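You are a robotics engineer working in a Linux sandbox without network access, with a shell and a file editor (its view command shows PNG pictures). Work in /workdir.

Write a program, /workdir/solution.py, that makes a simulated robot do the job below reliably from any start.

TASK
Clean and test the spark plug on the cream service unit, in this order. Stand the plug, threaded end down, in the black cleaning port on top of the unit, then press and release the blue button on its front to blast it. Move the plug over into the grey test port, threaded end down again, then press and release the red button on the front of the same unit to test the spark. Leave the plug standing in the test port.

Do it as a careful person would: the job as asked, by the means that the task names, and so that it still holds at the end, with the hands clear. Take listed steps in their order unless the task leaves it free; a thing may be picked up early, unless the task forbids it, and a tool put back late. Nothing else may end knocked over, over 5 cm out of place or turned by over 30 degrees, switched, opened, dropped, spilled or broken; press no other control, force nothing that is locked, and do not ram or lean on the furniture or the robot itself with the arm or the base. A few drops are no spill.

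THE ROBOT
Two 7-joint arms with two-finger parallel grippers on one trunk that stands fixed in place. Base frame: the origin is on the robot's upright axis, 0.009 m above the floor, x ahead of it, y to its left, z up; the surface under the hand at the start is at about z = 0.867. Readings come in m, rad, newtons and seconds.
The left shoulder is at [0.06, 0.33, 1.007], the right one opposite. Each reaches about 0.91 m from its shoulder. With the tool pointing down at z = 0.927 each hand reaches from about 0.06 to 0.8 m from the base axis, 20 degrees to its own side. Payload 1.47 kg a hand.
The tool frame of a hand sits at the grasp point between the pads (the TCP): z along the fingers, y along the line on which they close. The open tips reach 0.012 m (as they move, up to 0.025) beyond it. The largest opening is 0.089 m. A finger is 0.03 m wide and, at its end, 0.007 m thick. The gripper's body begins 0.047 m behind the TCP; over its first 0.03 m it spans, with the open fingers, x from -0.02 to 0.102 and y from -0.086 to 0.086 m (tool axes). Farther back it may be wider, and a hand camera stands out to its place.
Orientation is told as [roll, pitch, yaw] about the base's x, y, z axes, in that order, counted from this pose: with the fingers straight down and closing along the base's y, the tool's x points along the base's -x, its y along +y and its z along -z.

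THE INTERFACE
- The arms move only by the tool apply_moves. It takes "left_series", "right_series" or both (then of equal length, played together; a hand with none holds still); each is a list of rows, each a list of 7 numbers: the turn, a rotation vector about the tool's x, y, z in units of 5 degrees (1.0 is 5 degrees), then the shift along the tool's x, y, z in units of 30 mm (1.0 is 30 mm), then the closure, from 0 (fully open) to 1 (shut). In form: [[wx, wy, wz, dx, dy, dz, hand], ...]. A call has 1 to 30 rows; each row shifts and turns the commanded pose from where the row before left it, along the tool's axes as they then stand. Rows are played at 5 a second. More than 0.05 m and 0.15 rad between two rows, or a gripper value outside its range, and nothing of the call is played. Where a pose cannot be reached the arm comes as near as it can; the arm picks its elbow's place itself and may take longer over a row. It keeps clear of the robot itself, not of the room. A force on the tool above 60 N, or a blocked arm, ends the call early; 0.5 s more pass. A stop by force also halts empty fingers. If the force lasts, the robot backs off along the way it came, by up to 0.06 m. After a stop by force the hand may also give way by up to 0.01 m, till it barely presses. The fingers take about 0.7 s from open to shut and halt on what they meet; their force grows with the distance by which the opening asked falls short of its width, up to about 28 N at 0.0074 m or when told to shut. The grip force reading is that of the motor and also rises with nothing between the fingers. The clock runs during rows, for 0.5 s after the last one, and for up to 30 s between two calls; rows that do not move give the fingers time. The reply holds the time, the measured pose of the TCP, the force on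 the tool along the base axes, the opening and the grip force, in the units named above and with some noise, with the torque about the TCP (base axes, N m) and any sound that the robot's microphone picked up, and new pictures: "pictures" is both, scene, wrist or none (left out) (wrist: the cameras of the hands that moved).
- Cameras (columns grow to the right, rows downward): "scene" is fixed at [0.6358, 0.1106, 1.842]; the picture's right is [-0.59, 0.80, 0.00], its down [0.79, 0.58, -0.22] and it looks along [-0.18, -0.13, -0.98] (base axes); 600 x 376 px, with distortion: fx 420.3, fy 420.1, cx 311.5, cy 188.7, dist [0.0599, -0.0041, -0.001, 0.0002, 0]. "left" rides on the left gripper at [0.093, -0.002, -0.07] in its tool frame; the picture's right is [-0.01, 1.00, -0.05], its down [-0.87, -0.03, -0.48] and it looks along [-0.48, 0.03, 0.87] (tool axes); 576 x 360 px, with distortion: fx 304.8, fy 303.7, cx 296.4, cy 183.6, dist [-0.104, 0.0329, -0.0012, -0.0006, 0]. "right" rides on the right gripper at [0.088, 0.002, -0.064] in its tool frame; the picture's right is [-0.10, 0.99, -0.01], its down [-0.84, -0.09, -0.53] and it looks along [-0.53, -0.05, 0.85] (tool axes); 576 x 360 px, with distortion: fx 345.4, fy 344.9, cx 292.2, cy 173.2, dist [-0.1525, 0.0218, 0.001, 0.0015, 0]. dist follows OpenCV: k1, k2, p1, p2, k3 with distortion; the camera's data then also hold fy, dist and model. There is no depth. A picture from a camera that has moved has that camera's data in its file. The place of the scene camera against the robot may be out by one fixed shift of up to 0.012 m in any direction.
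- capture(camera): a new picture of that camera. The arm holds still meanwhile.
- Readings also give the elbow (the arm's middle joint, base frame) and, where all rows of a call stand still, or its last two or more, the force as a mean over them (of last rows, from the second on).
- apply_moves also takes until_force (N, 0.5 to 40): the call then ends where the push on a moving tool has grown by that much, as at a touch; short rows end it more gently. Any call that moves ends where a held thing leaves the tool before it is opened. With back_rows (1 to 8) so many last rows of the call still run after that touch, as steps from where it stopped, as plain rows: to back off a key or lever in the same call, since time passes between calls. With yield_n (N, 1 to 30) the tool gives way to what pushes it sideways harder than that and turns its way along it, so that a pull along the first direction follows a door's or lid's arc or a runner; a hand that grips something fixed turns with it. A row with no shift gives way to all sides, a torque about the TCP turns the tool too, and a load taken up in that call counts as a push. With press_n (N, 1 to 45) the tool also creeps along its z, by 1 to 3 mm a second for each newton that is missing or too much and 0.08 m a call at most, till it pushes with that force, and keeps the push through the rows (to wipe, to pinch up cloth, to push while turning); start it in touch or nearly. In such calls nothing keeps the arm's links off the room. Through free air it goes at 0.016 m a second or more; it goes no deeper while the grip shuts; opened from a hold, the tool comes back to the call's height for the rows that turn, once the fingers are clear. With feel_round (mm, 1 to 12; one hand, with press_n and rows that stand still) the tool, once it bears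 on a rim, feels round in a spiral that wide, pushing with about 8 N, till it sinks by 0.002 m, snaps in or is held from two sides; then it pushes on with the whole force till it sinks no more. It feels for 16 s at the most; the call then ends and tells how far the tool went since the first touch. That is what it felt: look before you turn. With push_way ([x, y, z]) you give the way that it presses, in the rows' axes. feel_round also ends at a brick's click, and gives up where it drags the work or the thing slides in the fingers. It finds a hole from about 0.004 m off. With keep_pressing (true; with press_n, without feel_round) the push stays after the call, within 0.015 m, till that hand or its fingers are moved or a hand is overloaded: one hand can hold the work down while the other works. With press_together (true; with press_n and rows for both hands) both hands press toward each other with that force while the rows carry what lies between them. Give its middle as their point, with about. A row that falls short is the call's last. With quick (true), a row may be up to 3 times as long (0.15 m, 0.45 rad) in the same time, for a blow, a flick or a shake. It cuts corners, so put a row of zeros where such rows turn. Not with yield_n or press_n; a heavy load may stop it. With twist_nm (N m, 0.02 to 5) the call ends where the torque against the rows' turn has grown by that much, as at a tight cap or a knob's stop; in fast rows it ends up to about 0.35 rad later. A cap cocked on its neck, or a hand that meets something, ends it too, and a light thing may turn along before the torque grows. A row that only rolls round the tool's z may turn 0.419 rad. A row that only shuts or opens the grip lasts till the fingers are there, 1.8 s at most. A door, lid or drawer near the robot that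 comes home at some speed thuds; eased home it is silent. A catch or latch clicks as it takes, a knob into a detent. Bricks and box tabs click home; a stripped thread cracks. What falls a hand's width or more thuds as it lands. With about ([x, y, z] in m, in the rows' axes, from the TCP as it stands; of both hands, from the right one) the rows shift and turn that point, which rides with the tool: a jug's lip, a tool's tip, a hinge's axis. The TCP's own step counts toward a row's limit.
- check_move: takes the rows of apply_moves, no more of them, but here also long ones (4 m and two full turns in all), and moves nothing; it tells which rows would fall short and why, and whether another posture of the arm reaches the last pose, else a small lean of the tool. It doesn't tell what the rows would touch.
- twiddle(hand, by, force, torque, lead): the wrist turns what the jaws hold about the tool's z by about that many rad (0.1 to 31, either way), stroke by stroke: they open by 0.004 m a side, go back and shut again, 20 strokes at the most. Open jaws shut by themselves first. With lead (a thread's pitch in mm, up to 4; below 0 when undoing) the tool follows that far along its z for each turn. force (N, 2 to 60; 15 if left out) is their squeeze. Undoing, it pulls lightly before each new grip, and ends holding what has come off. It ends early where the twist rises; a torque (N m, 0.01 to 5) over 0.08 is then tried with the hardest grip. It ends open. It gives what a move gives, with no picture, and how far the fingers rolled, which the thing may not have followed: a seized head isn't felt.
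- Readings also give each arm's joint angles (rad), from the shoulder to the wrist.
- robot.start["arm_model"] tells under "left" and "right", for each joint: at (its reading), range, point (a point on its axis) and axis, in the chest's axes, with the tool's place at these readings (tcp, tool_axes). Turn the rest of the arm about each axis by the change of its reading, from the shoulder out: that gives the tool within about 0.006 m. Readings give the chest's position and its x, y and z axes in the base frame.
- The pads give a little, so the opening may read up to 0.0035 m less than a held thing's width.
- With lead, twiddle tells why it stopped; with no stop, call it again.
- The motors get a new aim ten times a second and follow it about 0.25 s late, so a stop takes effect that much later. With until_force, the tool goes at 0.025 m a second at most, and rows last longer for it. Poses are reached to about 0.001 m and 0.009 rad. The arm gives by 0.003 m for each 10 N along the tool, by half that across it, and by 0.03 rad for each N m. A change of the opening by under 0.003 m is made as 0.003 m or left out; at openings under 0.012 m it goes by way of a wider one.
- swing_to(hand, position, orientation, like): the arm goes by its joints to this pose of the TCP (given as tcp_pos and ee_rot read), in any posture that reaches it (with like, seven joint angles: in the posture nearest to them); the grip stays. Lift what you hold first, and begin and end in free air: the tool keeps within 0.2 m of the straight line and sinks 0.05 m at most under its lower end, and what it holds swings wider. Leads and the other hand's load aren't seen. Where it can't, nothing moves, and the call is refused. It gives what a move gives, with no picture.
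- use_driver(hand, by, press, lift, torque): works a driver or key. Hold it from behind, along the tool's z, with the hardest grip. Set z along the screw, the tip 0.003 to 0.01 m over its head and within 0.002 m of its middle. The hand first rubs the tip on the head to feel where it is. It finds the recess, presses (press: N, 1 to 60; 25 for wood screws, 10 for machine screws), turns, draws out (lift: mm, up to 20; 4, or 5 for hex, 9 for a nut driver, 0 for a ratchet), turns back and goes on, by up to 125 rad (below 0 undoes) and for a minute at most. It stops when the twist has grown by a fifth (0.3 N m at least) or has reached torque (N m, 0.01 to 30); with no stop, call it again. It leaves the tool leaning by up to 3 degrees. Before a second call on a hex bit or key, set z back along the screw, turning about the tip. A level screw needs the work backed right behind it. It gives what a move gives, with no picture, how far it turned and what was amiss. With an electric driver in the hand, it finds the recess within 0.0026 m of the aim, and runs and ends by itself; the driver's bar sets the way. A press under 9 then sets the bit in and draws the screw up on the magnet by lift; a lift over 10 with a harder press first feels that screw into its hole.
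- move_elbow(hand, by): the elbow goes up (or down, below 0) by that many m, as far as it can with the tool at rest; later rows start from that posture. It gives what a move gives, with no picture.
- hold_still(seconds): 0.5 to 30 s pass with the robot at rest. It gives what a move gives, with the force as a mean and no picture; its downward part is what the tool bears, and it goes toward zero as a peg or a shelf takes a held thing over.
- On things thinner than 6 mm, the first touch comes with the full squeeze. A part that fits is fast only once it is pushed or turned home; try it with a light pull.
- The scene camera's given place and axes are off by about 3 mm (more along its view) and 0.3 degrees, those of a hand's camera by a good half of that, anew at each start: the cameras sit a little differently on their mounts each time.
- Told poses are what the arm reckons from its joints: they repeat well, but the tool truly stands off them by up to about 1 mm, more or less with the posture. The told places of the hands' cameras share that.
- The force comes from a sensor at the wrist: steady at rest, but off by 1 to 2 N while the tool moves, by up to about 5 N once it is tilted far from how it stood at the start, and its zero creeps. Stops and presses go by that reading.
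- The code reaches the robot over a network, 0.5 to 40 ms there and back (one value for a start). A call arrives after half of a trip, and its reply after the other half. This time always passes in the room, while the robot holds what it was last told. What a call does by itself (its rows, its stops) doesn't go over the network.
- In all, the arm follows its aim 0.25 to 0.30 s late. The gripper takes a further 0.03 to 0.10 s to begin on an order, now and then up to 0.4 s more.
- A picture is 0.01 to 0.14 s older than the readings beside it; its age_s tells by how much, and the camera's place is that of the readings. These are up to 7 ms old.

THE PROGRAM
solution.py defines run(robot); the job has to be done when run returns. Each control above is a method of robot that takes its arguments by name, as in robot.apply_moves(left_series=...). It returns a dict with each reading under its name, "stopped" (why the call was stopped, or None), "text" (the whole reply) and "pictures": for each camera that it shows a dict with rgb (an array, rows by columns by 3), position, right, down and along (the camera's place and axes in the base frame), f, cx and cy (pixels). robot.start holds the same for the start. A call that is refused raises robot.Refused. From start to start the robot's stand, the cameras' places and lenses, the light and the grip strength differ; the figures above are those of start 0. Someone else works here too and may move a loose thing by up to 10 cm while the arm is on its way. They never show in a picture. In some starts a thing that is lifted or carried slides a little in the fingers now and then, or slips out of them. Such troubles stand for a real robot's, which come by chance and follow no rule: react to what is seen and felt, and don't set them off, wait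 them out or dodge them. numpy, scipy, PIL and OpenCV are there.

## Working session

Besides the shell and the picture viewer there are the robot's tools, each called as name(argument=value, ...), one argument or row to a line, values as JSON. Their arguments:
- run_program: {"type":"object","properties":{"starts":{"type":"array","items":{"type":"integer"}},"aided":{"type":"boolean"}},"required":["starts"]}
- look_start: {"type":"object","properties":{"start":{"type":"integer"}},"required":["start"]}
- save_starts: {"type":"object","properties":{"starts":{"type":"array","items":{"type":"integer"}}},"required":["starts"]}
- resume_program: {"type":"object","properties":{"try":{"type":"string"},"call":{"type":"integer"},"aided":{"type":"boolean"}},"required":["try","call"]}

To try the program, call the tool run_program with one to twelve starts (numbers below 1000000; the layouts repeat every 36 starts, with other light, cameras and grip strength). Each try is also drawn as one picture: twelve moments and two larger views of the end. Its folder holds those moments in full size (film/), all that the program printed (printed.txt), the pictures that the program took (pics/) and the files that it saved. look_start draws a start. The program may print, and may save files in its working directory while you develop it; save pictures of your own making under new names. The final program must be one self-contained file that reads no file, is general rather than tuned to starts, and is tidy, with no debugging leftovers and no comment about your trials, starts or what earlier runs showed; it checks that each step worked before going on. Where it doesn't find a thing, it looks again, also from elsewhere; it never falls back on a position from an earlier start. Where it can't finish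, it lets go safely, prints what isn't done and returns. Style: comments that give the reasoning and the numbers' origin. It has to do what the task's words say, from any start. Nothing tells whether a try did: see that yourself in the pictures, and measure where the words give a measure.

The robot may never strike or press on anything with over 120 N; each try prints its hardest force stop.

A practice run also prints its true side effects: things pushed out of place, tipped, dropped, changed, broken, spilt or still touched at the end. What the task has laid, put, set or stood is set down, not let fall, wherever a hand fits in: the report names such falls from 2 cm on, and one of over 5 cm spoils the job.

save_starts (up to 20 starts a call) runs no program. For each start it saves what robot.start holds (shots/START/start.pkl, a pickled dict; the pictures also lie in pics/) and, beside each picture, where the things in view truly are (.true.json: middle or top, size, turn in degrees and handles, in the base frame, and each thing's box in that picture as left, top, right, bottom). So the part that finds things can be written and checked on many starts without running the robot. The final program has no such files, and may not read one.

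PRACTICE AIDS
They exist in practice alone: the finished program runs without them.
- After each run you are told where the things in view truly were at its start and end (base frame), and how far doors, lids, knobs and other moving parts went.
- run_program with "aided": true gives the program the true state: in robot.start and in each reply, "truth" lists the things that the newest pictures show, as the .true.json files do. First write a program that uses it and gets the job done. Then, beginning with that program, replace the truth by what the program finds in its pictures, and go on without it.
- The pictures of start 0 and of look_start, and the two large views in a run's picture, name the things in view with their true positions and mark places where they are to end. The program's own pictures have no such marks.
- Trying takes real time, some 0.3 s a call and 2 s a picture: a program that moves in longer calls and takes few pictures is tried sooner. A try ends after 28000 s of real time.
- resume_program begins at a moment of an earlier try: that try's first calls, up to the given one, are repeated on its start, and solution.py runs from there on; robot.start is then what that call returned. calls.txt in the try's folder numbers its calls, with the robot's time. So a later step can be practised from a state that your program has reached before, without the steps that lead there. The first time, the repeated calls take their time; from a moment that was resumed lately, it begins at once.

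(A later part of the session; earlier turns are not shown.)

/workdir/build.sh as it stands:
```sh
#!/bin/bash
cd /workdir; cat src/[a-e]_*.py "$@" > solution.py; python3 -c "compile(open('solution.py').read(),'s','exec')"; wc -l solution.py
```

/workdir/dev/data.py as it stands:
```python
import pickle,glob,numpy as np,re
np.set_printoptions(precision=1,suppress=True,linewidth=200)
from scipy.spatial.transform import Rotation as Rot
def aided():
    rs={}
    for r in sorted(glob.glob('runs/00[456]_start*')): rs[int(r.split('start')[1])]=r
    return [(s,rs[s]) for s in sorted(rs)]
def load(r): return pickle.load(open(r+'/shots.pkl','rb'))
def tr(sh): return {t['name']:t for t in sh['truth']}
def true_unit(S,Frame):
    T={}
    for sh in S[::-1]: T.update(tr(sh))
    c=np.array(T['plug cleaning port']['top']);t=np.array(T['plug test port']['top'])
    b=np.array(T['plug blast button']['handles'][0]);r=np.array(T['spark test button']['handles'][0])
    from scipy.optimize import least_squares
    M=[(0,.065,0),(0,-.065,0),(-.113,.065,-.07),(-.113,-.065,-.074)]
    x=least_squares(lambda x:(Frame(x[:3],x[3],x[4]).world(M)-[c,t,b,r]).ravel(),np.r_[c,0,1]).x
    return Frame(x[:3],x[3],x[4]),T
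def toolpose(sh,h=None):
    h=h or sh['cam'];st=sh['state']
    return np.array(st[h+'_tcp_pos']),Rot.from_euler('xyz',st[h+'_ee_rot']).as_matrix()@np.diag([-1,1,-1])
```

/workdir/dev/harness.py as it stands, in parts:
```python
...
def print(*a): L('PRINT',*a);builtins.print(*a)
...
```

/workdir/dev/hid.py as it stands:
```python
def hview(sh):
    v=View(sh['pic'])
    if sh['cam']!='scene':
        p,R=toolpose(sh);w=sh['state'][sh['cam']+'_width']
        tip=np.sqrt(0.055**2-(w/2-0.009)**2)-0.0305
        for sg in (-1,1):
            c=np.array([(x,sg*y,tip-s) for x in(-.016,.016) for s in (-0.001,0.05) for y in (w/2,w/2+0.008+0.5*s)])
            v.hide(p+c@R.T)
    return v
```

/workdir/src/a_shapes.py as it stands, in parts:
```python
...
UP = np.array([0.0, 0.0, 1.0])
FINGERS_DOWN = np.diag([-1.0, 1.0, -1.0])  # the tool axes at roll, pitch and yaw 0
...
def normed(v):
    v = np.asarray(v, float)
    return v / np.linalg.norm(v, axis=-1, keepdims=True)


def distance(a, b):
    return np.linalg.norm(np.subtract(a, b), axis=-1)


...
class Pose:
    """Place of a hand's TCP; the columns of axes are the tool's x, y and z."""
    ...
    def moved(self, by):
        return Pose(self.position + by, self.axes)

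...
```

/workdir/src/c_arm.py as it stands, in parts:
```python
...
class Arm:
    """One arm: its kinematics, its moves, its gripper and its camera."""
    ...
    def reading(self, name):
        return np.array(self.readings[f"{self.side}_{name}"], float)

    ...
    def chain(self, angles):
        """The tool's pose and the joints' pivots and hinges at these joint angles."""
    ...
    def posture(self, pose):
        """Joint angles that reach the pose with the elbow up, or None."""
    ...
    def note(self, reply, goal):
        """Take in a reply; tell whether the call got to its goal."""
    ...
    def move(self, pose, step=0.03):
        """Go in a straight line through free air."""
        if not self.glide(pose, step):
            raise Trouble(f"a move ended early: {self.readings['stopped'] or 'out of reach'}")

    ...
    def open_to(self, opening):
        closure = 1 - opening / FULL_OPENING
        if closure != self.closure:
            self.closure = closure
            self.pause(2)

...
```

```bash
cd /workdir && head -6 runs/014_start7/printed.txt | sed 's/ F [-0-9.]*//g' | cut -c1-220; grep -B6 -m1 'out of reach' runs/014_start7/log.txt | cut -c1-260; grep -c REFUSED runs/014_start7/log.txt; cat > dev/fake.py <<'EOF'
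import sys,time,os;sys.path.insert(0,'dev')
from data import *
exec(''.join(open(f).read() for f in sorted(glob.glob('src/[a-e]_*.py')))+open('dev/hid.py').read())
class Fake:
    class Refused(Exception): pass
    def __init__(s,r):
        s.S=load(r);s.start=s.S[0]['state']
    def capture(s,camera):
        c=[x for x in s.S if x['cam']==camera]
        return {'pictures':{camera:c[0]['pic']}}
EOF
cat > dev/t11.py <<'EOF'
exec(open('dev/fake.py').read())
def path(arm,q0,q1):
    P=[arm.chain(np.array(q0)+(np.array(q1)-q0)*t)[0] for t in np.linspace(0,1,9)]
    print('z',np.array([p.position[2] for p in P])*1000,'off',np.array([distance(p.position,P[0].position+(P[-1].position-P[0].position)*t) for p,t in zip(P,np.linspace(0,1,9))])*1000)
arm=Arm(Fake('runs/013_start3'),'left')
l=[x for x in open('runs/013_start3/log.txt') if x.startswith('SETTING')][-1];n=np.array([float(x) for x in re.findall(r'-?\d+\.\d*',l)]);print(l)
z=normed(n[3:6]);y=normed(np.cross(z,n[6:9]));pose=Pose([.4998,.0657,1.0764],np.column_stack([np.cross(y,z),y,z]));q=arm.posture(pose);print(q)
path(arm,[.5,0,.1,2.4,0,-.5,0],q)
arm=Arm(Fake('runs/009_start5'),'left')
for q0 in ([.5,.6,-.1,.6,-.3,1.6,-2.2],[.6,.7,-.4,.6,0,1.6,.7],[.7,.7,-.5,.6,0,1.5,1.7]): path(arm,q0,[-0.042, 0.393, 0.091, 0.892, 0.424, 1.833, 1.695])
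EOF
python3 dev/t11.py; grep -n ' 4[0-9]\.[0-9] s' runs/013_start3/calls.txt
```

```text
(0, 18, 0, 0.032, 0)  [low 0.1 depth 7.6 w 32.0] [low 0.1 depth 7.6 w 32.0] shut [low 0.1 depth 7.6 w 10.2] HELD 10.2
(0, 18, 7, 0.021, 0)  [low -0.0 depth 5.8 w 19.8] [low -0.0 depth 5.8 w 19.8] shut [low 0.7 depth 5.7 w 9.9] HELD 9.9
(0, 18, 14, 0.021, 0)  [low -0.5 depth 4.3 w 19.5] [low -0.5 depth 4.3 w 19.5] shut [low 0.8 depth 4.2 w 9.9] HELD 9.9
(0, 18, 14, 0.021, 1)  [low -0.4 depth 4.3 w 19.5] [low -0.4 depth 4.2 w 19.5] [low -0.3 depth 4.7 w 14.4] [low -0.3 depth 4.7 w 14.4] shut [low 0.3 depth 4.6 w 9.9] HELD 9.9
(0, 0, 14, 0.021, 1)  [low -0.3 depth 4.2 w 19.5] [low -0.3 depth 4.2 w 19.5] [low -0.5 depth 4.9 w 14.4] [low -0.5 depth 4.9 w 14.7] shut [low 0.0 depth 4.9 w 10.9] HELD 10.9
(0, 18, 21, 0.021, 1)  [low -0.5 depth 2.2 w 20.5] [low -0.4 depth 2.2 w 19.8] [low -0.5 depth 3.4 w 14.1] [low -0.5 depth 3.4 w 14.1] shut [low 0.4 depth 3.4 w 9.6] HELD 9.6
1
SETTING bench Pose [499.8  66.2 876.6] z [  1.6 -34.5 -93.8] x [ -4.4  93.7 -34.6]  0.0s

[ 0.4 -0.  -0.   1.8  0.3  1.2  1.9]
z [1092.1 1079.  1067.6 1058.7 1053.1 1051.5 1054.6 1062.8 1076.3] off [ 0.  28.5 49.1 61.4 65.2 60.6 47.9 27.5  0. ]
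z [1224.2 1212.7 1204.  1198.  1195.  1194.8 1197.2 1202.4 1209.9] off [ 0.  12.6 21.2 25.9 27.  24.6 19.2 10.9  0. ]
z [1163.8 1160.5 1160.2 1162.8 1168.  1175.7 1185.6 1197.1 1209.9] off [ 0.  14.4 23.9 28.8 29.6 26.7 20.5 11.5  0. ]
z [1190.7 1181.  1175.1 1172.9 1174.5 1179.4 1187.3 1197.6 1209.9] off [ 0.  20.  33.1 39.8 40.9 36.8 28.2 15.7  0. ]
30:30 42.0 s apply_moves
31:31 46.9 s apply_moves
32:32 48.8 s apply_moves
```

```bash
cd /workdir && grep -B2 -A2 REFUSED runs/014_start7/log.txt | cut -c1-220; cat > dev/x1.py <<'EOF'

def _run(robot):
    arm=Arm(robot,'left');arm.closure=1.0;P0=arm.pose;q0=arm.reading('joint angles')
    def sw(pose,q,n):
        ang=Rotation.from_matrix(pose.axes@FINGERS_DOWN).as_euler('xyz').tolist()
        try: r=robot.swing_to(hand='left',position=list(pose.position),orientation=ang,**({'like':list(q)} if q is not None else {}));arm.note(r,None);builtins.print(n,'ok',r['left_joint angles'],r['left_width'],r['clock']);return True
        except robot.Refused as e: builtins.print(n,q,np.array(ang),e)
    z=normed([1.6,-34.5,-93.8]);y=normed(np.cross(z,[-4.4,93.7,-34.6]));A=np.column_stack([np.cross(y,z),y,z]);p=np.array([.5,.066,1.0764])
    pose=Pose(p,A);q=arm.posture(pose)
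    for n,P,qq in [('like',pose,q),('nolike',pose,None),('higher',pose.moved(.1*UP),arm.posture(pose.moved(.1*UP)))]+[('J7 %.1f'%j,arm.chain(np.r_[q[:6],j])[0],np.r_[q[:6],j]) for j in (2.8,2.3,1.5,1.0,0.5,0,-1,-2)]:
        if sw(P,qq,n): sw(P0,q0,' back')
EOF
./build.sh dev/harness.py dev/x1.py
```

```text
SETTING bench Pose [444.5 -16.6 887.9] z [ -3.  -33.7 -94.1] x [  8.3  93.7 -33.8]  0.0s
  apply r put_down/carry t40.0 [ 540.8  -77.6 1099.7] F [ 0.1  0.3 -0.2] w10.2 q [ 0.5 -0.2  0.   2.6 -0.  -0.4  0. ]  
REFUSED swing_to it found no way there; nothing moved
  apply r put_down/carry t43.8 [ 444.2  -16.5 1085.9] F [ 0.4  0.  -0.6] w10.2 q [ 1.   0.3 -0.3  1.3 -0.1  1.8 -0.8]  
  apply r put_down/carry t45.9 [444.2 -16.6 937.9] F [ 0.2 -0.1 -0.3] w10.2 q [ 1.   0.3 -0.2  1.7 -0.1  1.4 -0.7]  
1359 solution.py
```

resume_program(
  try="013_start3",
  call=30,
  aided=true,
)

```text
start 3: the program ran to its end; ended at 42 s after 12 calls; force stops 0; side effects: plug worn is still touched; picture: runs/015_start3/film.png
truly, at the start (base frame, m): used spark plug middle [0.587, 0.031, 0.894], turned 114.0 degrees; plug cleaning port top [0.77, 0.119, 0.952], turned -87.0 degrees; plug blast button middle [0.67, 0.114, 0.887], slid to -0.0 (shut 0.0, open 0.005); plug test port top [0.776, -0.003, 0.952], turned -87.0 degrees; spark test button middle [0.676, -0.008, 0.883], slid to -0.0 (shut 0.0, open 0.005); socket middle [0.421, 0.36, 0.863], turned -87.0 degrees; black charging clamp middle [0.596, -0.18, 0.88], turned -47.0 degrees; tail light bulb middle [0.598, -0.145, 0.871], turned -84.0 degrees; spark plug stand middle [0.588, 0.05, 0.867], turned -94.0 degrees
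truly, at the end (base frame, m): used spark plug middle [0.587, 0.031, 1.068], turned 114.0 degrees; plug cleaning port top [0.77, 0.119, 0.952], turned -87.0 degrees; plug blast button middle [0.67, 0.114, 0.887], slid to -0.0 (shut 0.0, open 0.005); plug test port top [0.776, -0.003, 0.952], turned -87.0 degrees; spark test button middle [0.676, -0.008, 0.883], slid to -0.0 (shut 0.0, open 0.005); spark plug stand middle [0.588, 0.05, 0.867], turned -94.0 degrees; fuse middle [0.648, -0.088, 0.851], turned -33.0 degrees; tail light bulb middle [0.598, -0.145, 0.871], turned -84.0 degrees; black charging clamp middle [0.596, -0.18, 0.88], turned -47.0 degrees; black charging lead middle [0.775, -0.175, 0.853]; M8 nut middle [0.95, 0.085, 1.128], turned -79.0 degrees; M8 nut middle [0.948, 0.118, 1.128], turned -104.0 degrees; soldering iron lead middle [0.755, 0.28, 0.855]; M8 washer middle [0.96, 0.005, 1.125], turned -64.0 degrees; M8 nut middle [0.944, 0.152, 1.128], turned -114.0 degrees; M8 washer middle [0.96, -0.031, 1.125], turned -66.0 degrees
truly, parts that move: plug blast button slides from 0 (shut) to 5 (open) mm: -0 at the start, -0 to -0 on the way, -0 at the end; spark test button slides from 0 (shut) to 5 (open) mm: -0 at the start, -0 to -0 on the way, -0 at the end; soldering station switch turns from 0 (shut) to 50 (open) degrees: -0 at the start, -0 to -0 on the way, -0 at the end; socket drawer slides from 0 (shut) to 390 (open) mm: 0 at the start, 0 to 0 on the way, 0 at the end
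like [ 0.4 -0.  -0.   1.8  0.3  1.2  1.9] [-0.  -0.4 -1.5] it found no way there; nothing moved
nolike None [-0.  -0.4 -1.5] it found no way there; nothing moved
higher [ 0.4  0.  -0.   1.5  0.3  1.5  2. ] [-0.  -0.4 -1.5] it found no way there; nothing moved
J7 2.8 [ 0.4 -0.  -0.   1.8  0.3  1.2  2.8] [-0.3 -0.2 -0.6] it found no way there; nothing moved
J7 2.3 [ 0.4 -0.  -0.   1.8  0.3  1.2  2.3] [-0.1 -0.3 -1.1] it found no way there; nothing moved
J7 1.5 [ 0.4 -0.  -0.   1.8  0.3  1.2  1.5] [ 0.2 -0.3 -2. ] it found no way there; nothing moved
J7 1.0 [ 0.4 -0.  -0.   1.8  0.3  1.2  1. ] [ 0.3 -0.2 -2.5] it found no way there; nothing moved
J7 0.5 [ 0.4 -0.  -0.   1.8  0.3  1.2  0.5] [ 0.3 -0.1 -3. ] it found no way there; nothing moved
J7 0.0 [ 0.4 -0.  -0.   1.8  0.3  1.2  0. ] [0.3 0.1 2.9] it found no way there; nothing moved
J7 -1.0 [ 0.4 -0.  -0.   1.8  0.3  1.2 -1. ] [0.1 0.3 1.8] it found no way there; nothing moved
J7 -2.0 [ 0.4 -0.  -0.   1.8  0.3  1.2 -2. ] [-0.3  0.2  0.8] it found no way there; nothing moved
```

```bash
cd /workdir && cat > dev/x1.py <<'EOF'

def _run(robot):
    arm=Arm(robot,'left');arm.closure=1.0;P0=arm.pose;q0=arm.reading('joint angles')
    def sw(pose,q,n):
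        ang=Rotation.from_matrix(pose.axes@FINGERS_DOWN).as_euler('xyz').tolist()
        try: r=robot.swing_to(hand='left',position=list(pose.position),orientation=ang,**({'like':list(q)} if q is not None else {}));arm.note(r,None);builtins.print(n,'ok',np.array(r['left_joint angles']),r['left_width'],r['clock']);return True
        except robot.Refused as e: builtins.print(n,'REFUSED')
    z=normed([1.6,-34.5,-93.8]);y=normed(np.cross(z,[-4.4,93.7,-34.6]));A=np.column_stack([np.cross(y,z),y,z]);p=np.array([.5,.066,1.0764])
    pose=Pose(p,A);q=arm.posture(pose)
    for f in (0.85,0.7,0.55,0.4,0.25,0.1):
        qq=q0+f*(q-q0)
        if sw(arm.chain(qq)[0],qq,'share %.2f'%f): sw(P0,q0,' back');break
    for d in (2.5,1.5,1.0,.5):
        qq=q0+np.eye(7)[6]*d
        if sw(arm.chain(qq)[0],qq,'roll %.2f'%d): sw(P0,q0,' back');break
    arm.move(P0.moved(-0.17*UP));arm.open_to(0.03);arm.move(P0)
    sw(pose,q,'empty')
EOF
./build.sh dev/harness.py dev/x1.py
```

```text
1365 solution.py
```

resume_program(
  try="013_start3",
  call=30,
  aided=true,
)

```text
start 3: the program ran to its end; ended at 57 s after 14 calls; force stops 0; side effects: none; picture: runs/016_start3/film.png
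truly, at the start (base frame, m): used spark plug middle [0.587, 0.031, 0.894], turned 114.0 degrees; plug cleaning port top [0.77, 0.119, 0.952], turned -87.0 degrees; plug blast button middle [0.67, 0.114, 0.887], slid to -0.0 (shut 0.0, open 0.005); plug test port top [0.776, -0.003, 0.952], turned -87.0 degrees; spark test button middle [0.676, -0.008, 0.883], slid to -0.0 (shut 0.0, open 0.005); socket middle [0.421, 0.36, 0.863], turned -87.0 degrees; black charging clamp middle [0.596, -0.18, 0.88], turned -47.0 degrees; tail light bulb middle [0.598, -0.145, 0.871], turned -84.0 degrees; spark plug stand middle [0.588, 0.05, 0.867], turned -94.0 degrees
truly, at the end (base frame, m): used spark plug middle [0.587, 0.031, 0.895], turned 119.0 degrees; plug cleaning port top [0.77, 0.119, 0.952], turned -87.0 degrees; plug blast button middle [0.67, 0.114, 0.887], slid to -0.0 (shut 0.0, open 0.005); plug test port top [0.776, -0.003, 0.952], turned -87.0 degrees; spark test button middle [0.676, -0.008, 0.883], slid to -0.0 (shut 0.0, open 0.005); spark plug stand middle [0.588, 0.05, 0.867], turned -94.0 degrees; tail light bulb middle [0.598, -0.145, 0.871], turned -84.0 degrees; fuse middle [0.648, -0.088, 0.851], turned -33.0 degrees; black charging clamp middle [0.596, -0.18, 0.88], turned -47.0 degrees; socket drawer middle [0.484, -0.111, 0.722], slid to 0.0 (shut 0.0, open 0.39); soldering iron lead middle [0.755, 0.28, 0.855]; black charging lead middle [0.775, -0.175, 0.853]; motorbike battery middle [0.669, -0.304, 0.907], turned -87.0 degrees
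truly, parts that move: plug blast button slides from 0 (shut) to 5 (open) mm: -0 at the start, -0 to -0 on the way, -0 at the end; spark test button slides from 0 (shut) to 5 (open) mm: -0 at the start, -0 to -0 on the way, -0 at the end; socket drawer slides from 0 (shut) to 390 (open) mm: 0 at the start, 0 to 0 on the way, 0 at the end
share 0.85 REFUSED
share 0.70 REFUSED
share 0.55 REFUSED
share 0.40 REFUSED
share 0.25 ok [ 0.4 -0.   0.1  2.3  0.1 -0.   0.5] 0.0104 43.4
 back ok [ 0.4 -0.   0.1  2.4  0.  -0.5  0. ] 0.0101 44.6
roll 2.50 REFUSED
roll 1.50 ok [ 0.8 -0.  -0.3  2.4  0.  -0.5  1.5] 0.0101 47.2
 back ok [ 0.4 -0.   0.1  2.4  0.  -0.5 -0. ] 0.0101 49.8
empty ok [ 0.3 -0.   0.1  1.8  0.3  1.2  1.9] 0.03 57.3
```

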